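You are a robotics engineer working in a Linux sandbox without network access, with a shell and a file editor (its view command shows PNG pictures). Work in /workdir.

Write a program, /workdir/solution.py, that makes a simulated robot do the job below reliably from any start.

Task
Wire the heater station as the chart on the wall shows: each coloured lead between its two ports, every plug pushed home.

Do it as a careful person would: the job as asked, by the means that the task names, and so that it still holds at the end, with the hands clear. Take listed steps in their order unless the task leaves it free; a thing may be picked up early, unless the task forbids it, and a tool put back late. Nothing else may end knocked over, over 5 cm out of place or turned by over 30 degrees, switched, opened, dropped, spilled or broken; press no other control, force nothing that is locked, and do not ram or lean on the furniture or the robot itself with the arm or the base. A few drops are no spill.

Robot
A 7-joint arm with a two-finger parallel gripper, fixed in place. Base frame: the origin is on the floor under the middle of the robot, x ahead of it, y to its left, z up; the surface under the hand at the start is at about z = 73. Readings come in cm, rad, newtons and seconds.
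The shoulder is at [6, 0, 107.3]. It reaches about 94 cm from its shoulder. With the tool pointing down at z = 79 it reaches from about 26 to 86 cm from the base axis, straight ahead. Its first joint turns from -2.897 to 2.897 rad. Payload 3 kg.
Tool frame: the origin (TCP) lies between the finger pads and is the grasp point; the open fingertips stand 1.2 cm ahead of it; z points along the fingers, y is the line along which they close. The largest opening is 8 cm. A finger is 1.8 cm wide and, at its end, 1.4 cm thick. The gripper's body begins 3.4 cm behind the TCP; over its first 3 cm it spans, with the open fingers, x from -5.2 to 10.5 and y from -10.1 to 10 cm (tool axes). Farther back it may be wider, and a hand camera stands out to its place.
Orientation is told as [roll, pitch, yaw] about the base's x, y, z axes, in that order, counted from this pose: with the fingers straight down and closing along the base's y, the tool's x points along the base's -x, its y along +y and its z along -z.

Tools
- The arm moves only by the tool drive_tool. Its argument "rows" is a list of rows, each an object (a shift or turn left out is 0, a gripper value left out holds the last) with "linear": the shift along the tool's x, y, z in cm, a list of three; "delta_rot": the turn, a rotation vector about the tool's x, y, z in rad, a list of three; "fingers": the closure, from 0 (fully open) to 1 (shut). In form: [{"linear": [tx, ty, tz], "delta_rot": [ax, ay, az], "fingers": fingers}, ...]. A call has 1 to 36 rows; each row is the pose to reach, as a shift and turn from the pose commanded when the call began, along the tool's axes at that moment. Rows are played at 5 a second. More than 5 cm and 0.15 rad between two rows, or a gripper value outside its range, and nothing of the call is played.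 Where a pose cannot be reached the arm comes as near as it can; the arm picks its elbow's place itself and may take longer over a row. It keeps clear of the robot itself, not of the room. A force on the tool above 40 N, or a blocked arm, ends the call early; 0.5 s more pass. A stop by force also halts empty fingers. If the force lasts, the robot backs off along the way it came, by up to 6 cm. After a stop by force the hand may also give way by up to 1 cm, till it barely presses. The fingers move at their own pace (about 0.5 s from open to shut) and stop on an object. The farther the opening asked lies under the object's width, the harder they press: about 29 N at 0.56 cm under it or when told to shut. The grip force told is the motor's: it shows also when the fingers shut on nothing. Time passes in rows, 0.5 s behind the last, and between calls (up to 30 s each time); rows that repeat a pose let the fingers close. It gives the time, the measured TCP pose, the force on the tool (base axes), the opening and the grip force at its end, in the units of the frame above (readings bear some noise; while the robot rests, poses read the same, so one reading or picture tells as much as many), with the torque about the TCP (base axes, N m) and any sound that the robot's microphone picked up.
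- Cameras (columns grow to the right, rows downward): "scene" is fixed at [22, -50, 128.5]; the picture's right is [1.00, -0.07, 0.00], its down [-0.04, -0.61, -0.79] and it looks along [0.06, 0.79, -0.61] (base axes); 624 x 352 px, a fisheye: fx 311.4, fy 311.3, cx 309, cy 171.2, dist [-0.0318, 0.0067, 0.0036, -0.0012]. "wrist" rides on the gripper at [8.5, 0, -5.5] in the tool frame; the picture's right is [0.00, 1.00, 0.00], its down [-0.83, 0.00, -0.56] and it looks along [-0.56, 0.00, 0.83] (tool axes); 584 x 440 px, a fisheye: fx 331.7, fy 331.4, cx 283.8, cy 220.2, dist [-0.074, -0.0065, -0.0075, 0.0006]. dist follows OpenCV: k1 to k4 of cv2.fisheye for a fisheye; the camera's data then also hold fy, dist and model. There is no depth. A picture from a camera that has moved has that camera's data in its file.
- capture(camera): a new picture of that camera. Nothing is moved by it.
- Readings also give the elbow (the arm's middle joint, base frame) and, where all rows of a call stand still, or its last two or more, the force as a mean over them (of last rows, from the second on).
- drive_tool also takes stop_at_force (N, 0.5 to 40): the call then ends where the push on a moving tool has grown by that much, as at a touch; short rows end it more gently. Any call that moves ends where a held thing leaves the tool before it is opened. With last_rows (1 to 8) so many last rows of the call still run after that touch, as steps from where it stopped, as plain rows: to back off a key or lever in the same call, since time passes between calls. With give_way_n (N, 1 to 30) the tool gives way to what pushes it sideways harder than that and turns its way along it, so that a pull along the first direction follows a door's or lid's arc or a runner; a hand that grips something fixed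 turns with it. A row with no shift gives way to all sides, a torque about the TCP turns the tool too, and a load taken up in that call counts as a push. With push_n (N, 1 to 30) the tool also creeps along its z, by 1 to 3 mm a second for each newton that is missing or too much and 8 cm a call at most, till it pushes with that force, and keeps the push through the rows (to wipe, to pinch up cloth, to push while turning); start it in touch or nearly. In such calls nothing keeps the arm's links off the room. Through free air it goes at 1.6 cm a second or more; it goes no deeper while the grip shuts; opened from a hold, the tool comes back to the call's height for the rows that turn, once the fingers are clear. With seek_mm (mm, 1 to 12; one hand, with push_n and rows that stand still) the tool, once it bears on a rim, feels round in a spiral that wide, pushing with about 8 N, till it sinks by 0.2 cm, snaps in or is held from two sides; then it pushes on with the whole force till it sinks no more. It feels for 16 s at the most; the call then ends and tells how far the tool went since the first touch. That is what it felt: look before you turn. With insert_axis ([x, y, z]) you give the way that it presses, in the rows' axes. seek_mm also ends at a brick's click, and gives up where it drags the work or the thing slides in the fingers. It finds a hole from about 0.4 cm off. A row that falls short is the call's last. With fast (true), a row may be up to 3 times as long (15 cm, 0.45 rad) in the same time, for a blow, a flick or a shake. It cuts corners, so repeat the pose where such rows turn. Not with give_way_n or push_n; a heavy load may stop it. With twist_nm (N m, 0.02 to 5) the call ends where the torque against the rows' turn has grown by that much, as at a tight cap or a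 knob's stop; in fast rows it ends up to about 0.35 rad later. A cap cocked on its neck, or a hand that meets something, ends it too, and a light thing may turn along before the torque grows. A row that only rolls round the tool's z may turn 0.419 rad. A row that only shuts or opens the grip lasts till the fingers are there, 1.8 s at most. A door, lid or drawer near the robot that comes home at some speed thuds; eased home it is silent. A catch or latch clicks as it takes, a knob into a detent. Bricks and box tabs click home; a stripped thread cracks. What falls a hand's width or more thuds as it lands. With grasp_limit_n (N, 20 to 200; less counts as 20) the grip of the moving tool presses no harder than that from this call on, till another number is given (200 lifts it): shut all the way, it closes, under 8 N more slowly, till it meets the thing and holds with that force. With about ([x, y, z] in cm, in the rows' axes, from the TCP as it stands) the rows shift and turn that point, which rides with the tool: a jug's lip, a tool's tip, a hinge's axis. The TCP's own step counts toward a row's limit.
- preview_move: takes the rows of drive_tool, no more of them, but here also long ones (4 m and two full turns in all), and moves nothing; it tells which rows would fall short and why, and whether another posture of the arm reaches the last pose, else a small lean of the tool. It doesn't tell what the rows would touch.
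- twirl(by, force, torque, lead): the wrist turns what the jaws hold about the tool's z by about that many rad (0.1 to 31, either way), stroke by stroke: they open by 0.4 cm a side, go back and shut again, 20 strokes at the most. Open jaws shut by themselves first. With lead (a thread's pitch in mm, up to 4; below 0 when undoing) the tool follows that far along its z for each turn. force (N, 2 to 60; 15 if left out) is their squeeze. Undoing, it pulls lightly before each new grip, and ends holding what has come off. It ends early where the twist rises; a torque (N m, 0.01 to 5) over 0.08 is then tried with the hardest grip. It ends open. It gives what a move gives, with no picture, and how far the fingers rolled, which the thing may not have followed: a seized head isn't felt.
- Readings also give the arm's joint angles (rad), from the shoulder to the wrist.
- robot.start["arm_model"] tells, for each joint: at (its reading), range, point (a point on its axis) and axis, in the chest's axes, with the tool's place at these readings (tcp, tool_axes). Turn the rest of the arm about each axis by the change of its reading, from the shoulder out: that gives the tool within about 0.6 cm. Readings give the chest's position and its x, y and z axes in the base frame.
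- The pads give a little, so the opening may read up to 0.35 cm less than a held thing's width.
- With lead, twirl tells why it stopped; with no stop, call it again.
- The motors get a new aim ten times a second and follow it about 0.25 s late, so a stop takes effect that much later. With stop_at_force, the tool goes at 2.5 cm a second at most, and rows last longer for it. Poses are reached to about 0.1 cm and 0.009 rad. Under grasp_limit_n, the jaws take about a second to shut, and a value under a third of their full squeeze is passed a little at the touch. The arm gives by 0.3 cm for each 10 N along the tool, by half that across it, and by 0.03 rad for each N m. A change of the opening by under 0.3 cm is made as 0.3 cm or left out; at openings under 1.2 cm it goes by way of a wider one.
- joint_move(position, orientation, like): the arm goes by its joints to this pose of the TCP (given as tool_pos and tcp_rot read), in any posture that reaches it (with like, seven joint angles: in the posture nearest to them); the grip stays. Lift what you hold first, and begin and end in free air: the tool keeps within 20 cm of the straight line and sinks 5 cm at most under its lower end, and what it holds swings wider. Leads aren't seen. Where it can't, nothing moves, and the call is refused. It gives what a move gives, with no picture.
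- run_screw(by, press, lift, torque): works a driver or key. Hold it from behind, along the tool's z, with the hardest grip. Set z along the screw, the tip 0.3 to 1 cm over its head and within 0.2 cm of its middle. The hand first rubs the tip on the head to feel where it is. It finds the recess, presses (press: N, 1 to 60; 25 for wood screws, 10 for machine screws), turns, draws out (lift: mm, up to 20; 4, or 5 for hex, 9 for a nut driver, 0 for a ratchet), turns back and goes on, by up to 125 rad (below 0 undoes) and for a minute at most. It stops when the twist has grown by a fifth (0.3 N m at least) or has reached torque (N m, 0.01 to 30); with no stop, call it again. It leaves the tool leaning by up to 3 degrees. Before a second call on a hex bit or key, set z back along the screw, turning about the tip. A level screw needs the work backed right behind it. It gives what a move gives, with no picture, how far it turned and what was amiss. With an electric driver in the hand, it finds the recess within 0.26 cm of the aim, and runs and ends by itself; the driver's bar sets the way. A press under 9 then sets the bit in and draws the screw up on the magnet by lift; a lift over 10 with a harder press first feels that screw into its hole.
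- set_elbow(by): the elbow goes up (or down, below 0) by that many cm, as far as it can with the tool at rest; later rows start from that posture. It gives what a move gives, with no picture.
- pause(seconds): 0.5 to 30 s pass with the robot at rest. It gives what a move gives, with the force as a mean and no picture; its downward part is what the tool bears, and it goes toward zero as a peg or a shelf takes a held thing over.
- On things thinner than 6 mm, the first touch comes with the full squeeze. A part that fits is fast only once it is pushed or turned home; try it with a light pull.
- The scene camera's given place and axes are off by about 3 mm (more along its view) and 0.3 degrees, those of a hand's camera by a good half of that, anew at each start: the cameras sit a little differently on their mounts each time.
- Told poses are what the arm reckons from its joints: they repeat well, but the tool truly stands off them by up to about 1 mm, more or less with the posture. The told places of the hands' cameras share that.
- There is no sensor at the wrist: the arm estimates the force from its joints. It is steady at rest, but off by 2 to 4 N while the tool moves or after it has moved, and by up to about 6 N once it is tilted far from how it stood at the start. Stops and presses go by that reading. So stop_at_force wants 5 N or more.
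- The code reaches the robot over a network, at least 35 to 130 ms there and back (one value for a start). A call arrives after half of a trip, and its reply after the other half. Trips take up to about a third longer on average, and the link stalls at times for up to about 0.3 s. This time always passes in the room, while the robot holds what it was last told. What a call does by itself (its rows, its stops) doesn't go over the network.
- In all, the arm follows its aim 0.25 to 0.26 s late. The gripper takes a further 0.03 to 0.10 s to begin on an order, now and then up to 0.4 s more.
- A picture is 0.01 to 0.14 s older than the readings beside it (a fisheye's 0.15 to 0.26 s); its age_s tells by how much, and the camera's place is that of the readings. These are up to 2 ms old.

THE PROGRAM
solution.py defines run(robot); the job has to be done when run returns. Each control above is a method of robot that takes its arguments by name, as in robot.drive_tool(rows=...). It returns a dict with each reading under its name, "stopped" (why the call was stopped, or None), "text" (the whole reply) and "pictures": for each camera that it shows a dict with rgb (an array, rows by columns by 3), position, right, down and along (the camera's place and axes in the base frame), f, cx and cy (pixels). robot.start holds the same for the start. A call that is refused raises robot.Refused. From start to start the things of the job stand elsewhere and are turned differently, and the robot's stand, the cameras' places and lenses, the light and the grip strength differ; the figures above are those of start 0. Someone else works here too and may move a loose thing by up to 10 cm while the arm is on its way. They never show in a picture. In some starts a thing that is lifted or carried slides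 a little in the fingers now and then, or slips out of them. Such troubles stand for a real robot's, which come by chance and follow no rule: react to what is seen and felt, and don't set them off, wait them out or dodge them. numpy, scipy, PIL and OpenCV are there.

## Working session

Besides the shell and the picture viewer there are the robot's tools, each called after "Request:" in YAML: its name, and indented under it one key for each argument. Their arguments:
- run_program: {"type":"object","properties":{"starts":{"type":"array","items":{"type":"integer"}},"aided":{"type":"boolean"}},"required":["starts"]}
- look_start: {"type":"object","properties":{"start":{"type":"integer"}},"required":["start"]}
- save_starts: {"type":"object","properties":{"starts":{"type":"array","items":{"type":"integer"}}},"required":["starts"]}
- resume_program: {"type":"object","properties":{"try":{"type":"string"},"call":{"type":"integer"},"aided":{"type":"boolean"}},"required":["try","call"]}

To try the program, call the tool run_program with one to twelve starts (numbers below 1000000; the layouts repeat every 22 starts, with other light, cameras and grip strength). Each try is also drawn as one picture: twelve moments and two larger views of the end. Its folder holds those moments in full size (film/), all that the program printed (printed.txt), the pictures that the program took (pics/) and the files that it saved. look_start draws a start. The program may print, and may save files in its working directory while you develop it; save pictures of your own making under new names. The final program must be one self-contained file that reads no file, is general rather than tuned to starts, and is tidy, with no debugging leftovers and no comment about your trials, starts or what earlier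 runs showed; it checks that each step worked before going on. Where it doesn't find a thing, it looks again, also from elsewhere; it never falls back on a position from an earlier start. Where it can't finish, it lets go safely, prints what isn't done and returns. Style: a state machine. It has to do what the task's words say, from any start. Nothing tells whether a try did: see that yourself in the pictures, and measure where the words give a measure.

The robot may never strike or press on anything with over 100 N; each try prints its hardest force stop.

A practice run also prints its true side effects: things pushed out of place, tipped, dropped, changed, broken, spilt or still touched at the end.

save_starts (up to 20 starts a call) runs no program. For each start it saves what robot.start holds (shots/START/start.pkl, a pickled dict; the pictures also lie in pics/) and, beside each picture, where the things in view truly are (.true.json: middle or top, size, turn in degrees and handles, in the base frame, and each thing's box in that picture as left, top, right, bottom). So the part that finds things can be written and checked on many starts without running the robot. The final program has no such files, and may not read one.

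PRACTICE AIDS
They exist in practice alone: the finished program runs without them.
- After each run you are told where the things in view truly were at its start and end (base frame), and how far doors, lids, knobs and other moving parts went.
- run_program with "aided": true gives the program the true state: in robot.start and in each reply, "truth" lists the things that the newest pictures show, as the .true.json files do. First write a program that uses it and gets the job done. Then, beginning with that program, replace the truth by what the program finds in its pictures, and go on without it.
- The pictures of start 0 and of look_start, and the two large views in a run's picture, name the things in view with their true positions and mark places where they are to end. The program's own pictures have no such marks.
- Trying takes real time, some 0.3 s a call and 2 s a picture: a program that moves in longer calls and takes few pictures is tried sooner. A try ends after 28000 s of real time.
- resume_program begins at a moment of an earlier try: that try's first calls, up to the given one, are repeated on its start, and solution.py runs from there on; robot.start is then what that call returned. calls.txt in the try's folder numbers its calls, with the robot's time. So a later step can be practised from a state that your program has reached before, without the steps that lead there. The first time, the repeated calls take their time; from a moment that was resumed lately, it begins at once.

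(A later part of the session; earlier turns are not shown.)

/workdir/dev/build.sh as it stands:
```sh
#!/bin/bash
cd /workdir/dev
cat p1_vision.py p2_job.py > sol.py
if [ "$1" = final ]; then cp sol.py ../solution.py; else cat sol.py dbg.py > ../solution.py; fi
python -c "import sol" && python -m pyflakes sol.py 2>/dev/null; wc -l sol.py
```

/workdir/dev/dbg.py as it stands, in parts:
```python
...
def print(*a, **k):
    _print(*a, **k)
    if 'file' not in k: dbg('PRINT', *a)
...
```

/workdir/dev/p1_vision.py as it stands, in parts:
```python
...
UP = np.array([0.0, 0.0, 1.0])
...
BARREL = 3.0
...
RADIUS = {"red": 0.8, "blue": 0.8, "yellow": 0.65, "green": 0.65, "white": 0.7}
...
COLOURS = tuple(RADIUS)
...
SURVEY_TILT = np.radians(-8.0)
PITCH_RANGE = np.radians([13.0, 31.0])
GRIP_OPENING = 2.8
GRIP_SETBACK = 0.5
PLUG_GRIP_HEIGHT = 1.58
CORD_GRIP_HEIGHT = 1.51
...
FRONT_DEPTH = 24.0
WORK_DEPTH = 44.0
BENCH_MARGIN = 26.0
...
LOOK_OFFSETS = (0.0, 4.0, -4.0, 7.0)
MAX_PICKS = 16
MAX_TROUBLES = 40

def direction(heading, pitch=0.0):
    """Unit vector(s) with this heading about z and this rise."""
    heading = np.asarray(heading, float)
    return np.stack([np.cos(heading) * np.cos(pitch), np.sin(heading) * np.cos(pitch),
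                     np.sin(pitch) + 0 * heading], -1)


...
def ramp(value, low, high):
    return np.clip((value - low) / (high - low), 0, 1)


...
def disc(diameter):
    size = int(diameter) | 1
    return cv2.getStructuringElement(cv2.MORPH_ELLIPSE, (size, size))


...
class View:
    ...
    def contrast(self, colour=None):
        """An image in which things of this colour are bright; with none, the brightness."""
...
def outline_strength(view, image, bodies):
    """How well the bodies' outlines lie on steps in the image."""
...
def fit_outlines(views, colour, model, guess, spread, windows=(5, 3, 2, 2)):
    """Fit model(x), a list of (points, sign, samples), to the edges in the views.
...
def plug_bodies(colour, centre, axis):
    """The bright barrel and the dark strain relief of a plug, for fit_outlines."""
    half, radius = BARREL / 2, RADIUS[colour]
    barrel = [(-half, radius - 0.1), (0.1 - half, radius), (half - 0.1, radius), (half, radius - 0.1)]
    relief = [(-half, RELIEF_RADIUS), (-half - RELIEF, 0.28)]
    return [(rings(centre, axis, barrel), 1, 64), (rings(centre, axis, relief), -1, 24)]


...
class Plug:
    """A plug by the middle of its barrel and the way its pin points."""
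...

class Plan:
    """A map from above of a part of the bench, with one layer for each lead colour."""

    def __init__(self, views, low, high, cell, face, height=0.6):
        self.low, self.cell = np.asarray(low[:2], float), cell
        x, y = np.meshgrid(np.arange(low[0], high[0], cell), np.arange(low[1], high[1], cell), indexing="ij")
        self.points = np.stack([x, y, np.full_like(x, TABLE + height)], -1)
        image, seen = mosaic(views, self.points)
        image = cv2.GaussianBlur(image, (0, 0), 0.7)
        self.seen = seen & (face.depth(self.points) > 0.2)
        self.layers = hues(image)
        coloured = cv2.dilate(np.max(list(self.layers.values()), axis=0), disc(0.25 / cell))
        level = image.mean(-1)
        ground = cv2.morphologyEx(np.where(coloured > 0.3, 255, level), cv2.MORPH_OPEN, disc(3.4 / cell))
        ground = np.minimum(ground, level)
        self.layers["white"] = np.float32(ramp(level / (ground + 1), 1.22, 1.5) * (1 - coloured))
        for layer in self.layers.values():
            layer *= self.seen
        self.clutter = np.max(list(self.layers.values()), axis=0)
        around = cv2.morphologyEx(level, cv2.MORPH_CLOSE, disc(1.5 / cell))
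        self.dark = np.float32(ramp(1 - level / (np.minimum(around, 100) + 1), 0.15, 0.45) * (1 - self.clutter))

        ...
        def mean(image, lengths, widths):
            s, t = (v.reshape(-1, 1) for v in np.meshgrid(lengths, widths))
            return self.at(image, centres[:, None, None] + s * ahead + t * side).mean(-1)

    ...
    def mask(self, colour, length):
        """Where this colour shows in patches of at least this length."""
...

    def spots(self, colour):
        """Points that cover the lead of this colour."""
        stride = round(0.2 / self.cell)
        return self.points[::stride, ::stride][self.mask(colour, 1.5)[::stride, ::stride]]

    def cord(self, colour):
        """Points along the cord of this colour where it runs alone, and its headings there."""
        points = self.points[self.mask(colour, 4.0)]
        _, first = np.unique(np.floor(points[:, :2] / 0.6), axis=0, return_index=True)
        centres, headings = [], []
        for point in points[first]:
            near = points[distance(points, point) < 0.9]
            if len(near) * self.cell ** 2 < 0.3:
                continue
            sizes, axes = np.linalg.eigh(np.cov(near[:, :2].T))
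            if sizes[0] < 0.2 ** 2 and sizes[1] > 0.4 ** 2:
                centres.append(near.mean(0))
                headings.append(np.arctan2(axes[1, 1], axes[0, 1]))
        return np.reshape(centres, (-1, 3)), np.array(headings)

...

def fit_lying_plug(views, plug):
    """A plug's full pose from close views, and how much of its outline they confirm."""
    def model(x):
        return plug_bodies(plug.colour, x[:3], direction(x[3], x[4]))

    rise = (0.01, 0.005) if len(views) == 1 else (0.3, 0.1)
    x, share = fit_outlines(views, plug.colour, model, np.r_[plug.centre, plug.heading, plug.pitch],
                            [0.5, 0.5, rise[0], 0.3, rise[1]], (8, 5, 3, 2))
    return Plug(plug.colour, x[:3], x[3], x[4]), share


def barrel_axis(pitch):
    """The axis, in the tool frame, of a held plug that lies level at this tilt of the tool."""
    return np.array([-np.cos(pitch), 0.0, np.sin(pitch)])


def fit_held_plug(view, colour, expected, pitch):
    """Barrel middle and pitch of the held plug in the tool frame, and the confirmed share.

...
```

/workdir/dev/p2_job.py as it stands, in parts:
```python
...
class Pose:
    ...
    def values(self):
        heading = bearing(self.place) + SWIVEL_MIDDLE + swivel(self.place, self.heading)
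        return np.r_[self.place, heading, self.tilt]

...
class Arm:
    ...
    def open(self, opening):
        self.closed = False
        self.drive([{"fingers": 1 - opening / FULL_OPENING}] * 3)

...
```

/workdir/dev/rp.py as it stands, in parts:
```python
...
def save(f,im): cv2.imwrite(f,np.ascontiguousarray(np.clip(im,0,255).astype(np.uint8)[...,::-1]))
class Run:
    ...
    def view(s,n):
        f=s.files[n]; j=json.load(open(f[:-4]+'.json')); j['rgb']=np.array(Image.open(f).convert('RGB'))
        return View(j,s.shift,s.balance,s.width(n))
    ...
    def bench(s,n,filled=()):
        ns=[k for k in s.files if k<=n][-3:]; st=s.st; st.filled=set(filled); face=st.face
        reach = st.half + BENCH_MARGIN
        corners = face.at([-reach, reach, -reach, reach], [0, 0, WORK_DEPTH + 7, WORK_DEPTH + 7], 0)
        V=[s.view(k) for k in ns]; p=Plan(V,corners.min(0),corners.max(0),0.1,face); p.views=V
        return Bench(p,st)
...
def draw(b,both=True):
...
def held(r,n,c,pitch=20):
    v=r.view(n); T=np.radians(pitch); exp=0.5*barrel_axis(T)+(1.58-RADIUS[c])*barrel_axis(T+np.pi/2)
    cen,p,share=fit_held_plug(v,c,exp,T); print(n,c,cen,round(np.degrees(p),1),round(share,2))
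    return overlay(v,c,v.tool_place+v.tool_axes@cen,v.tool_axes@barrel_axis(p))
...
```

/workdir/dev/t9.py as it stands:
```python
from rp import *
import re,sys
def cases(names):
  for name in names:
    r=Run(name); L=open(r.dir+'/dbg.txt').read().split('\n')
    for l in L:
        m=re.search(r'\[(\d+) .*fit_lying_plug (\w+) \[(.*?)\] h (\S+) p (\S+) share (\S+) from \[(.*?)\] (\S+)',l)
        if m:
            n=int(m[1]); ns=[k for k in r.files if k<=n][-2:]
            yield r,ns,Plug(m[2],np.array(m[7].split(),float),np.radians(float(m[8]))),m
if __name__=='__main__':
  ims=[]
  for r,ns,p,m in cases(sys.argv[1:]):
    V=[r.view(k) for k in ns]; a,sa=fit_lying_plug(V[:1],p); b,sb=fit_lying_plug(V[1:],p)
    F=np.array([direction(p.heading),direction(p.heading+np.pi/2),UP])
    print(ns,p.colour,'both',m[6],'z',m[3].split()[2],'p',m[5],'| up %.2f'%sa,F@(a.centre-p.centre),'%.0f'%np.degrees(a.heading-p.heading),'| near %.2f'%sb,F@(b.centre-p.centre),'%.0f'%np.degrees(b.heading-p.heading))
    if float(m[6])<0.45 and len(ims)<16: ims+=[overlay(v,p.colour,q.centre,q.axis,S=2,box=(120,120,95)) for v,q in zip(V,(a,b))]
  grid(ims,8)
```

View /workdir/dev/a.png

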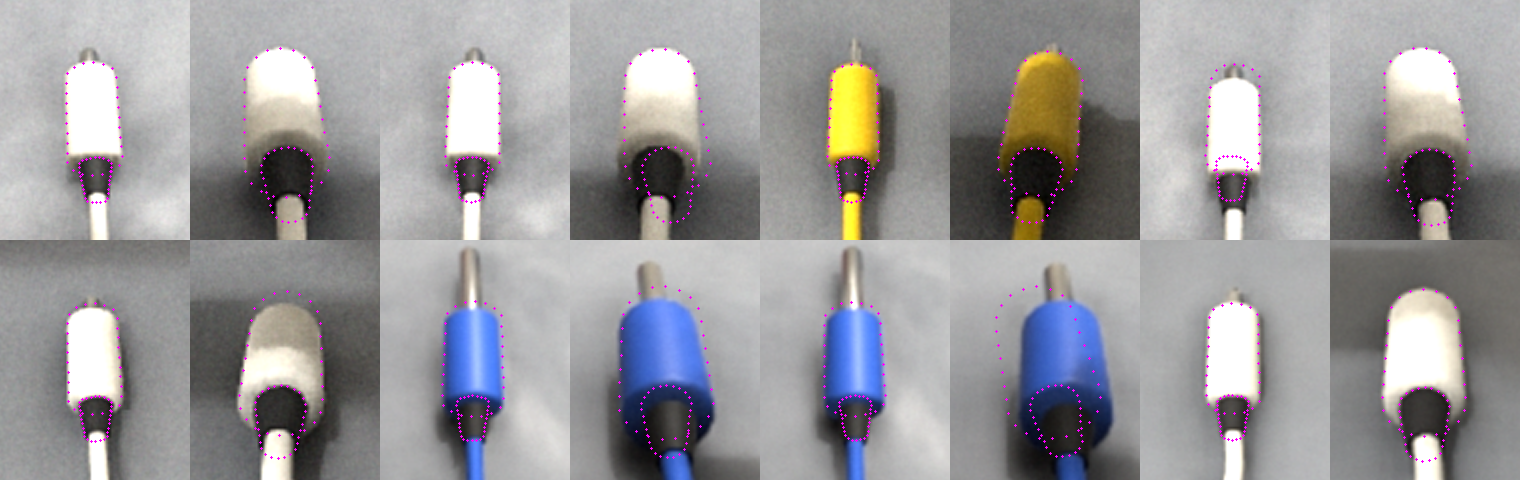

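```bash
cd /workdir/dev; python - <<'E'
import re
s=open('p1_vision.py').read()
old=s[s.index("        level = image.mean(-1)\n        ground = cv2.morph"):s.index("        for layer in self.layers.values():\n            layer *= self.seen")]
new='''        level = image.mean(-1)
        ground = cv2.morphologyEx(np.where(coloured > 0.3, 255, level), cv2.MORPH_OPEN, disc(3.4 / cell))
        ground = np.maximum(np.minimum(ground, level), typical_level(level, self.seen & (coloured < 0.3), 5 / cell))
        self.layers["white"] = np.float32(ramp(level / (ground + 1), 1.22, 1.5) * (1 - coloured))
'''
s=s.replace(old,new)
s=s.replace('''class Plan:
''','''def typical_level(level, valid, size):
    """The median brightness round each cell; invalid cells count as black and white by turns."""
    turns = np.indices(level.shape).sum(0) % 2 * 255
    return cv2.medianBlur(np.uint8(np.where(valid, np.clip(level, 0, 255), turns)), int(size) | 1)


class Plan:
''')
open('p1_vision.py','w').write(s)
E
./build.sh; python - <<'E'
from rp import *
a=Run('011_start0'); b=Run('011_start1')
ims=[draw(a.bench(47)),draw(b.bench(376,(1,2)))]
h=min(i.shape[0] for i in ims); w=min(i.shape[1] for i in ims)
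save('a.png',cv2.resize(np.hstack([i[:h,:w] for i in ims]),None,fx=.75,fy=.75,interpolation=cv2.INTER_AREA))
E
```

```text
1384 sol.py
```

View /workdir/dev/a.png

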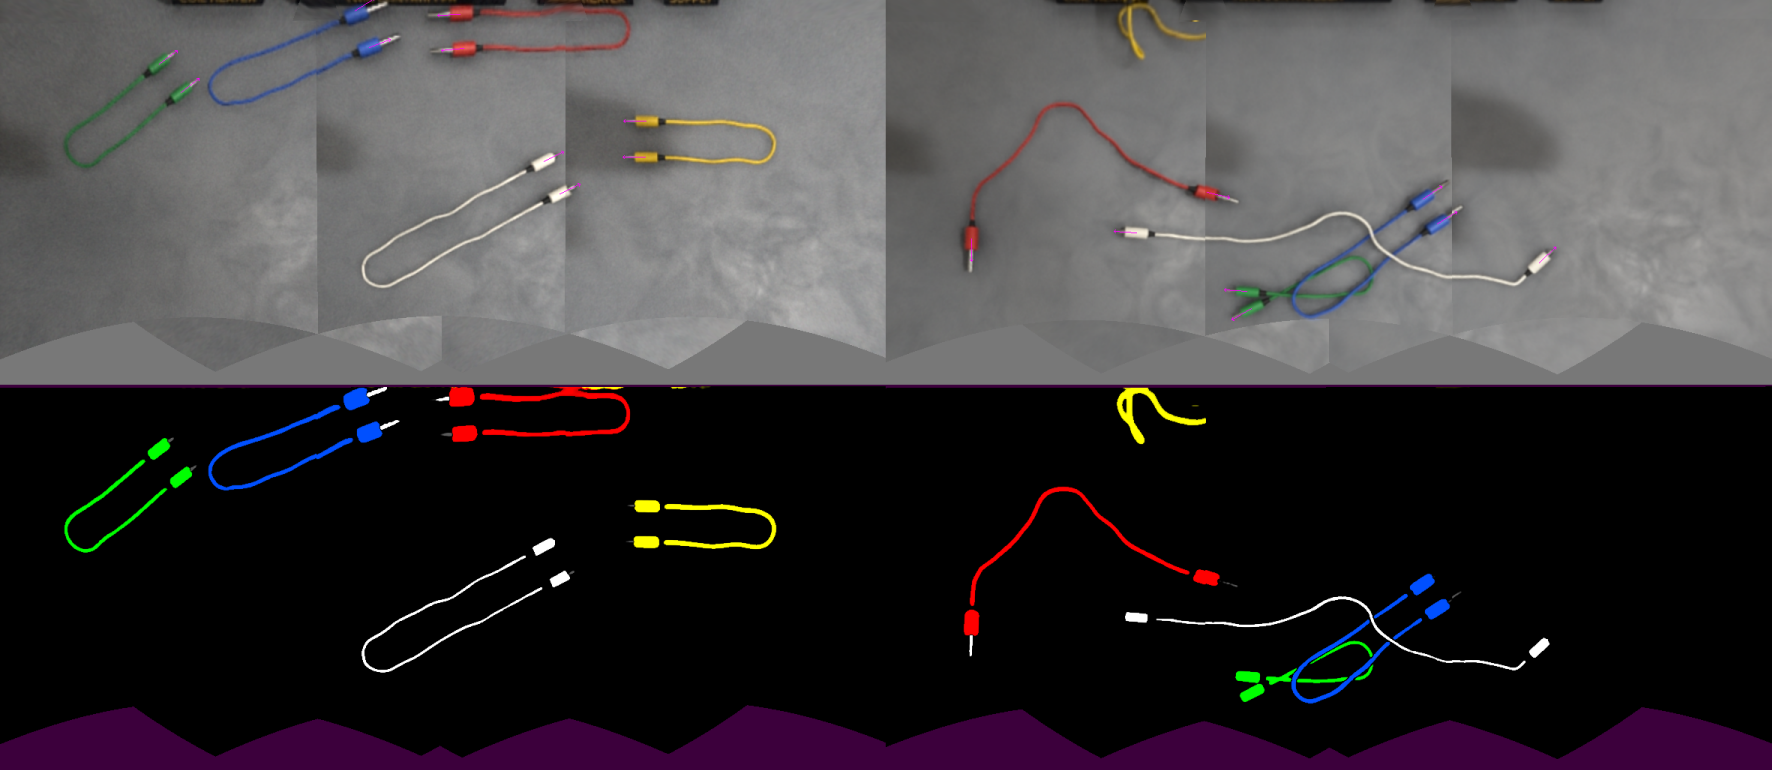

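```bash
cd /workdir/dev; grep -h "fit_held" ../runs/011_start[01]/dbg.txt | sed 's/fit_held_plug//; s/  */ /g' | cut -c1-120; grep -h "fit_seated" ../runs/011_start[01]/dbg.txt | awk '{printf "%s %s %s %s; ", substr($1,2), $4, $6, $8}'; echo; grep -h "^\[[0-9]* [0-9]*s\] PUSH" ../runs/011_start0/dbg.txt | sed 's/ cpu.*//' | cut -c1-220 | head -6
```

```text
[305 628s] yellow centre [-0.31 0.01 1.23] exp [-0.15 -0. 1.06] pitch 16.5 exp 21.1 share 0.77
[395 781s] yellow centre [-0.2 0. 1.18] exp [-0.17 -0. 1.09] pitch 18.8 exp 20.6 share 0.64
[469 934s] green centre [-0.29 0.01 1.16] exp [-0.11 -0. 0.97] pitch 21.0 exp 21.0 share 0.84
[517 1006s] green centre [-0.06 0. 1.05] exp [-0.13 0. 1.2 ] pitch 19.3 exp 19.3 share 0.78
[566 1105s] red centre [-0.38 -0. 1.09] exp [-0.16 -0. 0.98] pitch 12.7 exp 20.7 share 0.61
[603 1220s] red centre [-0.41 0. 0.96] exp [-0.28 -0. 0.95] pitch 20.7 exp 23.0 share 0.88
[655 1301s] red centre [-0.05 0.01 0.78] exp [-0.17 -0. 0.97] pitch 23.8 exp 24.4 share 0.78
[709 1401s] blue centre [-0.37 0.01 1.05] exp [-0.2 0. 1.01] pitch 20.1 exp 20.7 share 0.88
[802 1542s] blue centre [-0.33 0.01 0.88] exp [-0.2 -0. 0.9] pitch 31.2 exp 30.6 share 0.77
[861 1656s] white centre [0.09 0.02 0.96] exp [-0.15 -0. 1.27] pitch 19.5 exp 24.6 share 0.67
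[917 1754s] white centre [-0.25 0. 0.85] exp [-0.25 0. 0.88] pitch 26.4 exp 26.4 share 0.62
[300 561s] yellow centre [-0.13 0. 1.15] exp [-0.14 0. 1.27] pitch 19.5 exp 19.5 share 0.83
[349 637s] yellow centre [-0.14 -0.01 0.99] exp [-0.16 -0. 1.06] pitch 19.7 exp 22.0 share 0.64
[566 926s] red centre [-0.27 0. 0.76] exp [-0.19 -0. 0.76] pitch 12.0 exp 14.9 share 0.56
[639 1089s] red centre [-0.34 0. 1.11] exp [-0.17 -0. 1.05] pitch 19.7 exp 20.8 share 0.88
[751 1279s] red centre [-0.57 -0.01 0.96] exp [-0.23 -0. 0.76] pitch 23.2 exp 24.9 share 0.53
[753 1280s] red centre [-0.61 -0.01 1. ] exp [-0.23 -0. 0.76] pitch 23.8 exp 24.9 share 0.59
[886 1522s] blue centre [-0.24 0. 1.03] exp [-0.14 0. 1.02] pitch 19.0 exp 20.7 share 0.91
[952 1623s] blue centre [-0.38 -0. 1.02] exp [-0.24 0. 1.01] pitch 19.7 exp 20.3 share 0.91
[1008 1733s] white centre [-0.14 0.01 0.96] exp [-0.16 0. 1.07] pitch 19.9 exp 19.9 share 0.72
323 yellow -0.00 0.88; 411 yellow 0.04 0.86; 487 green -0.02 0.88; 535 green -0.07 0.88; 627 red 0.01 0.84; 679 red -0.12 0.88; 732 blue 0.34 0.72; 753 blue -0.08 0.88; 773 blue -0.08 0.88; 828 blue -0.01 0.86; 876 white -0.10 0.83; 933 white -0.04 0.88; 936 red -0.13 0.89; 939 yellow -0.10 0.88; 941 yellow -0.05 0.84; 943 red -0.08 0.86; 945 white -0.11 0.88; 947 blue 0.00 0.86; 949 green -0.10 0.11; 951 green 0.06 0.83; 953 green -0.11 0.88; 955 blue 0.03 0.86; 957 white 0.11 0.88; 318 yellow -0.02 0.88; 367 yellow -0.03 0.88; 662 red 0.06 0.84; 777 red -0.07 0.88; 911 blue -0.09 0.89; 975 blue 0.02 0.88; 1025 white -0.09 0.84; 1100 red 0.06 0.88; 1102 yellow 0.09 0.88; 1104 yellow -0.04 0.88; 1106 red -0.01 0.86; 1109 blue -0.10 0.84; 1112 blue -0.03 0.89; 1115 white -0.13 0.88; 
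[318 646s] PUSH -> RELEASE 1.85:0 1.59:1 1.29:0 1.00:1 0.80:4 0.42:3 0.28:9 0.12:14 -0.22:10* -0.29:14* -0.29:10* lat [-1.57  0.5 ]
[407 797s] PUSH -> RELEASE 1.92:0* 1.55:0 1.30:0 1.11:3 0.75:3 0.58:8 0.48:13 0.08:10* 0.00:14* 0.01:11* lat [-2.53  3.07]
[482 951s] PUSH -> RELEASE 1.92:0* 1.63:-0 1.33:-0 1.07:0 0.80:4 0.48:3 0.33:8 0.19:14 -0.19:9* -0.20:18* -0.20:11* lat [-0.78  6.34]
[530 1023s] PUSH -> RELEASE 1.85:0* 1.56:-0 1.26:0 1.06:3 0.79:4 0.48:3 0.36:8 0.18:15 -0.20:8* -0.22:16* -0.22:12* lat [-0.73  5.06]
[622 1246s] PUSH -> RELEASE 3.49:0* 3.23:0 2.88:1 2.61:1 2.33:2 1.96:0 1.71:1 1.53:5 1.16:3 0.97:8 0.78:12 0.69:16 0.28:9 0.06:10 -0.29:9* -0.32:16* -0.32:10* lat [0.17 1.31]
[674 1326s] PUSH -> RELEASE 3.48:0* 3.20:0 2.91:1 2.54:1 2.28:1 2.00:0 1.75:1 1.54:5 1.17:3 0.92:5 0.81:11 0.47:11 0.24:10 -0.03:11 -0.29:10* -0.30:19* -0.30:12* lat [-2.8   1.42]
```

```bash
cd /workdir/dev; cp p1_vision.py p1_v011.bak; cp p2_job.py p2_v011.bak; python - <<'E'
s=open('p1_vision.py').read()
def cut(s,a,b,new):
    i=s.index(a); j=s.index(b,i) if b else len(s)
    return s[:i]+new+s[j:]
s=s.replace("PITCH_RANGE = np.radians([13.0, 31.0])","PITCH_RANGE = np.radians([11.0, 32.0])")
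s=s.replace("GRIP_OPENING = 2.8\n","GRIP_OPENING = 2.8\nNARROW_PLAY = 0.9\n")
s=s.replace("MAX_PICKS = 16\n","MAX_SURVEYS = 90\nMAX_IDLE_SURVEYS = 8\n")
s=s.replace("WORK_DEPTH = 44.0","WORK_DEPTH = 43.0")
s=cut(s,"    def spots(self, colour):","    def cord(self",'''    def erase(self, colour, points):
        """Clear a layer round these points."""
        for row, column in np.round((points[:, :2] - self.low) / self.cell).astype(int):
            cv2.circle(self.layers[colour], (int(column), int(row)), round(0.7 / self.cell), 0, -1)

    def spots(self, colour):
        """Points that cover the lead of this colour."""
        stride = round(0.2 / self.cell)
        return self.points[::stride, ::stride][self.mask(colour, 1.5)[::stride, ::stride]]

    def crossings(self, upper, lower):
        """In how many places the upper lead shows in a gap of the lower one."""
        top, under = self.layers[upper] > 0.6, self.layers[lower] > 0.45
        bridged = np.zeros_like(top)
        for reach, way in product((0.6, 0.9), direction(np.linspace(0, np.pi, 12, endpoint=False))):
            step = np.round(reach / self.cell * way[:2]).astype(int)
            bridged |= np.roll(under, step, (0, 1)) & np.roll(under, -step, (0, 1))
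        return ndimage.label(cv2.dilate(np.uint8(top & bridged), disc(1.5 / self.cell)))[1]

''')
s=cut(s,"def fit_lying_plug","def barrel_axis",'''def fit_lying_plug(views, plug):
    """A plug's full pose from a high and a close view, and how much of its outline they confirm."""
    def centre(x):
        return x[:3] + BARREL / 2 * np.hypot(x[4], 0.01) * UP

    def model(x):
        return plug_bodies(plug.colour, centre(x), direction(x[3], x[4]))

    images = [view.contrast(plug.colour) for view in views]
    frame = direction([plug.heading, plug.heading + np.pi / 2])
    guesses = [np.r_[plug.centre + shift @ frame, plug.heading, pitch] for *shift, pitch in product(
        np.linspace(-0.45, 0.3, 6), np.linspace(-0.2, 0.2, 5), np.radians([4, 0, -4, -8, -12]))]
    guess = max(guesses, key=lambda x: sum(outline_strength(*pair, model(x)) for pair in zip(views, images)))
    x, share = fit_outlines(views, plug.colour, model, guess, [0.5, 0.5, 0.2, 0.3, 0.1], (5, 3, 2))
    return Plug(plug.colour, centre(x), x[3], x[4]), share


''')
open('p1_vision.py','w').write(s)
E
./build.sh; python - <<'E'
from t9 import *
import time
out=[]
for r,ns,p,m in cases(['011_start0','011_start1']):
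    V=[r.view(k) for k in ns]; t=time.time(); a,sa=fit_lying_plug(V,p)
    out.append('%d %s %s>%.2f z%.2f p%.0f'%(ns[1],p.colour[0],m[6],sa,a.centre[2]-73-RADIUS[p.colour],np.degrees(a.pitch)))
print('; '.join(out), time.time()-t)
b=Run('011_start1')
for n,f in ((48,()),(376,(1,2))):
    p=b.bench(n,f).plan
    print({(u,l):p.crossings(u,l) for u in COLOURS for l in COLOURS if u!=l and p.crossings(u,l)})
E
```

```text
1406 sol.py
65 w 0.52>0.52 z-0.02 p-1; 98 w 0.33>0.33 z0.15 p-7; 114 w 0.31>0.30 z0.20 p-6; 132 w 0.72>0.69 z0.14 p-7; 163 w 0.62>0.62 z0.25 p-9; 290 y 0.75>0.77 z-0.06 p-1; 339 y 0.77>0.61 z-0.12 p2; 382 y 0.41>0.45 z0.12 p-8; 454 g 0.72>0.55 z0.18 p-8; 505 g 0.62>0.53 z0.01 p-1; 550 r 0.48>0.53 z0.13 p-9; 588 r 0.66>0.62 z-0.03 p-3; 643 r 0.53>0.59 z0.12 p-6; 694 b 0.70>0.53 z0.07 p-7; 789 b 0.78>0.75 z0.10 p-11; 845 w 0.42>0.28 z0.19 p-7; 891 w 0.33>0.55 z0.15 p-7; 905 w 0.73>0.67 z0.09 p-6; 61 b 0.39>0.48 z0.09 p-8; 76 b 0.08>0.17 z0.13 p-7; 119 w 0.48>0.48 z-0.09 p-5; 159 w 0.28>0.27 z-0.07 p0; 175 w 0.55>0.59 z-0.00 p-1; 207 w 0.05>0.14 z0.27 p-9; 222 w 0.45>0.44 z0.19 p-7; 285 y 0.66>0.72 z-0.08 p-0; 336 y 0.75>0.75 z-0.01 p-2; 543 r 0.81>0.81 z0.12 p5; 589 r 0.03>0.06 z-0.09 p0; 605 r 0.03>0.09 z0.02 p-7; 623 r 0.64>0.52 z0.08 p-8; 679 r 0.06>0.11 z0.23 p-10; 695 r 0.39>0.38 z-0.02 p-2; 711 r 0.48>0.58 z0.04 p0; 739 r 0.44>0.45 z0.28 p-9; 870 b 0.61>0.48 z0.10 p-9; 925 b 0.11>0.23 z0.13 p-8; 940 b 0.73>0.83 z-0.10 p-1; 992 w 0.55>0.53 z-0.02 p-3 0.36409735679626465
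{('white', 'blue'): 1}
{('blue', 'green'): 3, ('green', 'blue'): 1, ('white', 'blue'): 2}
```

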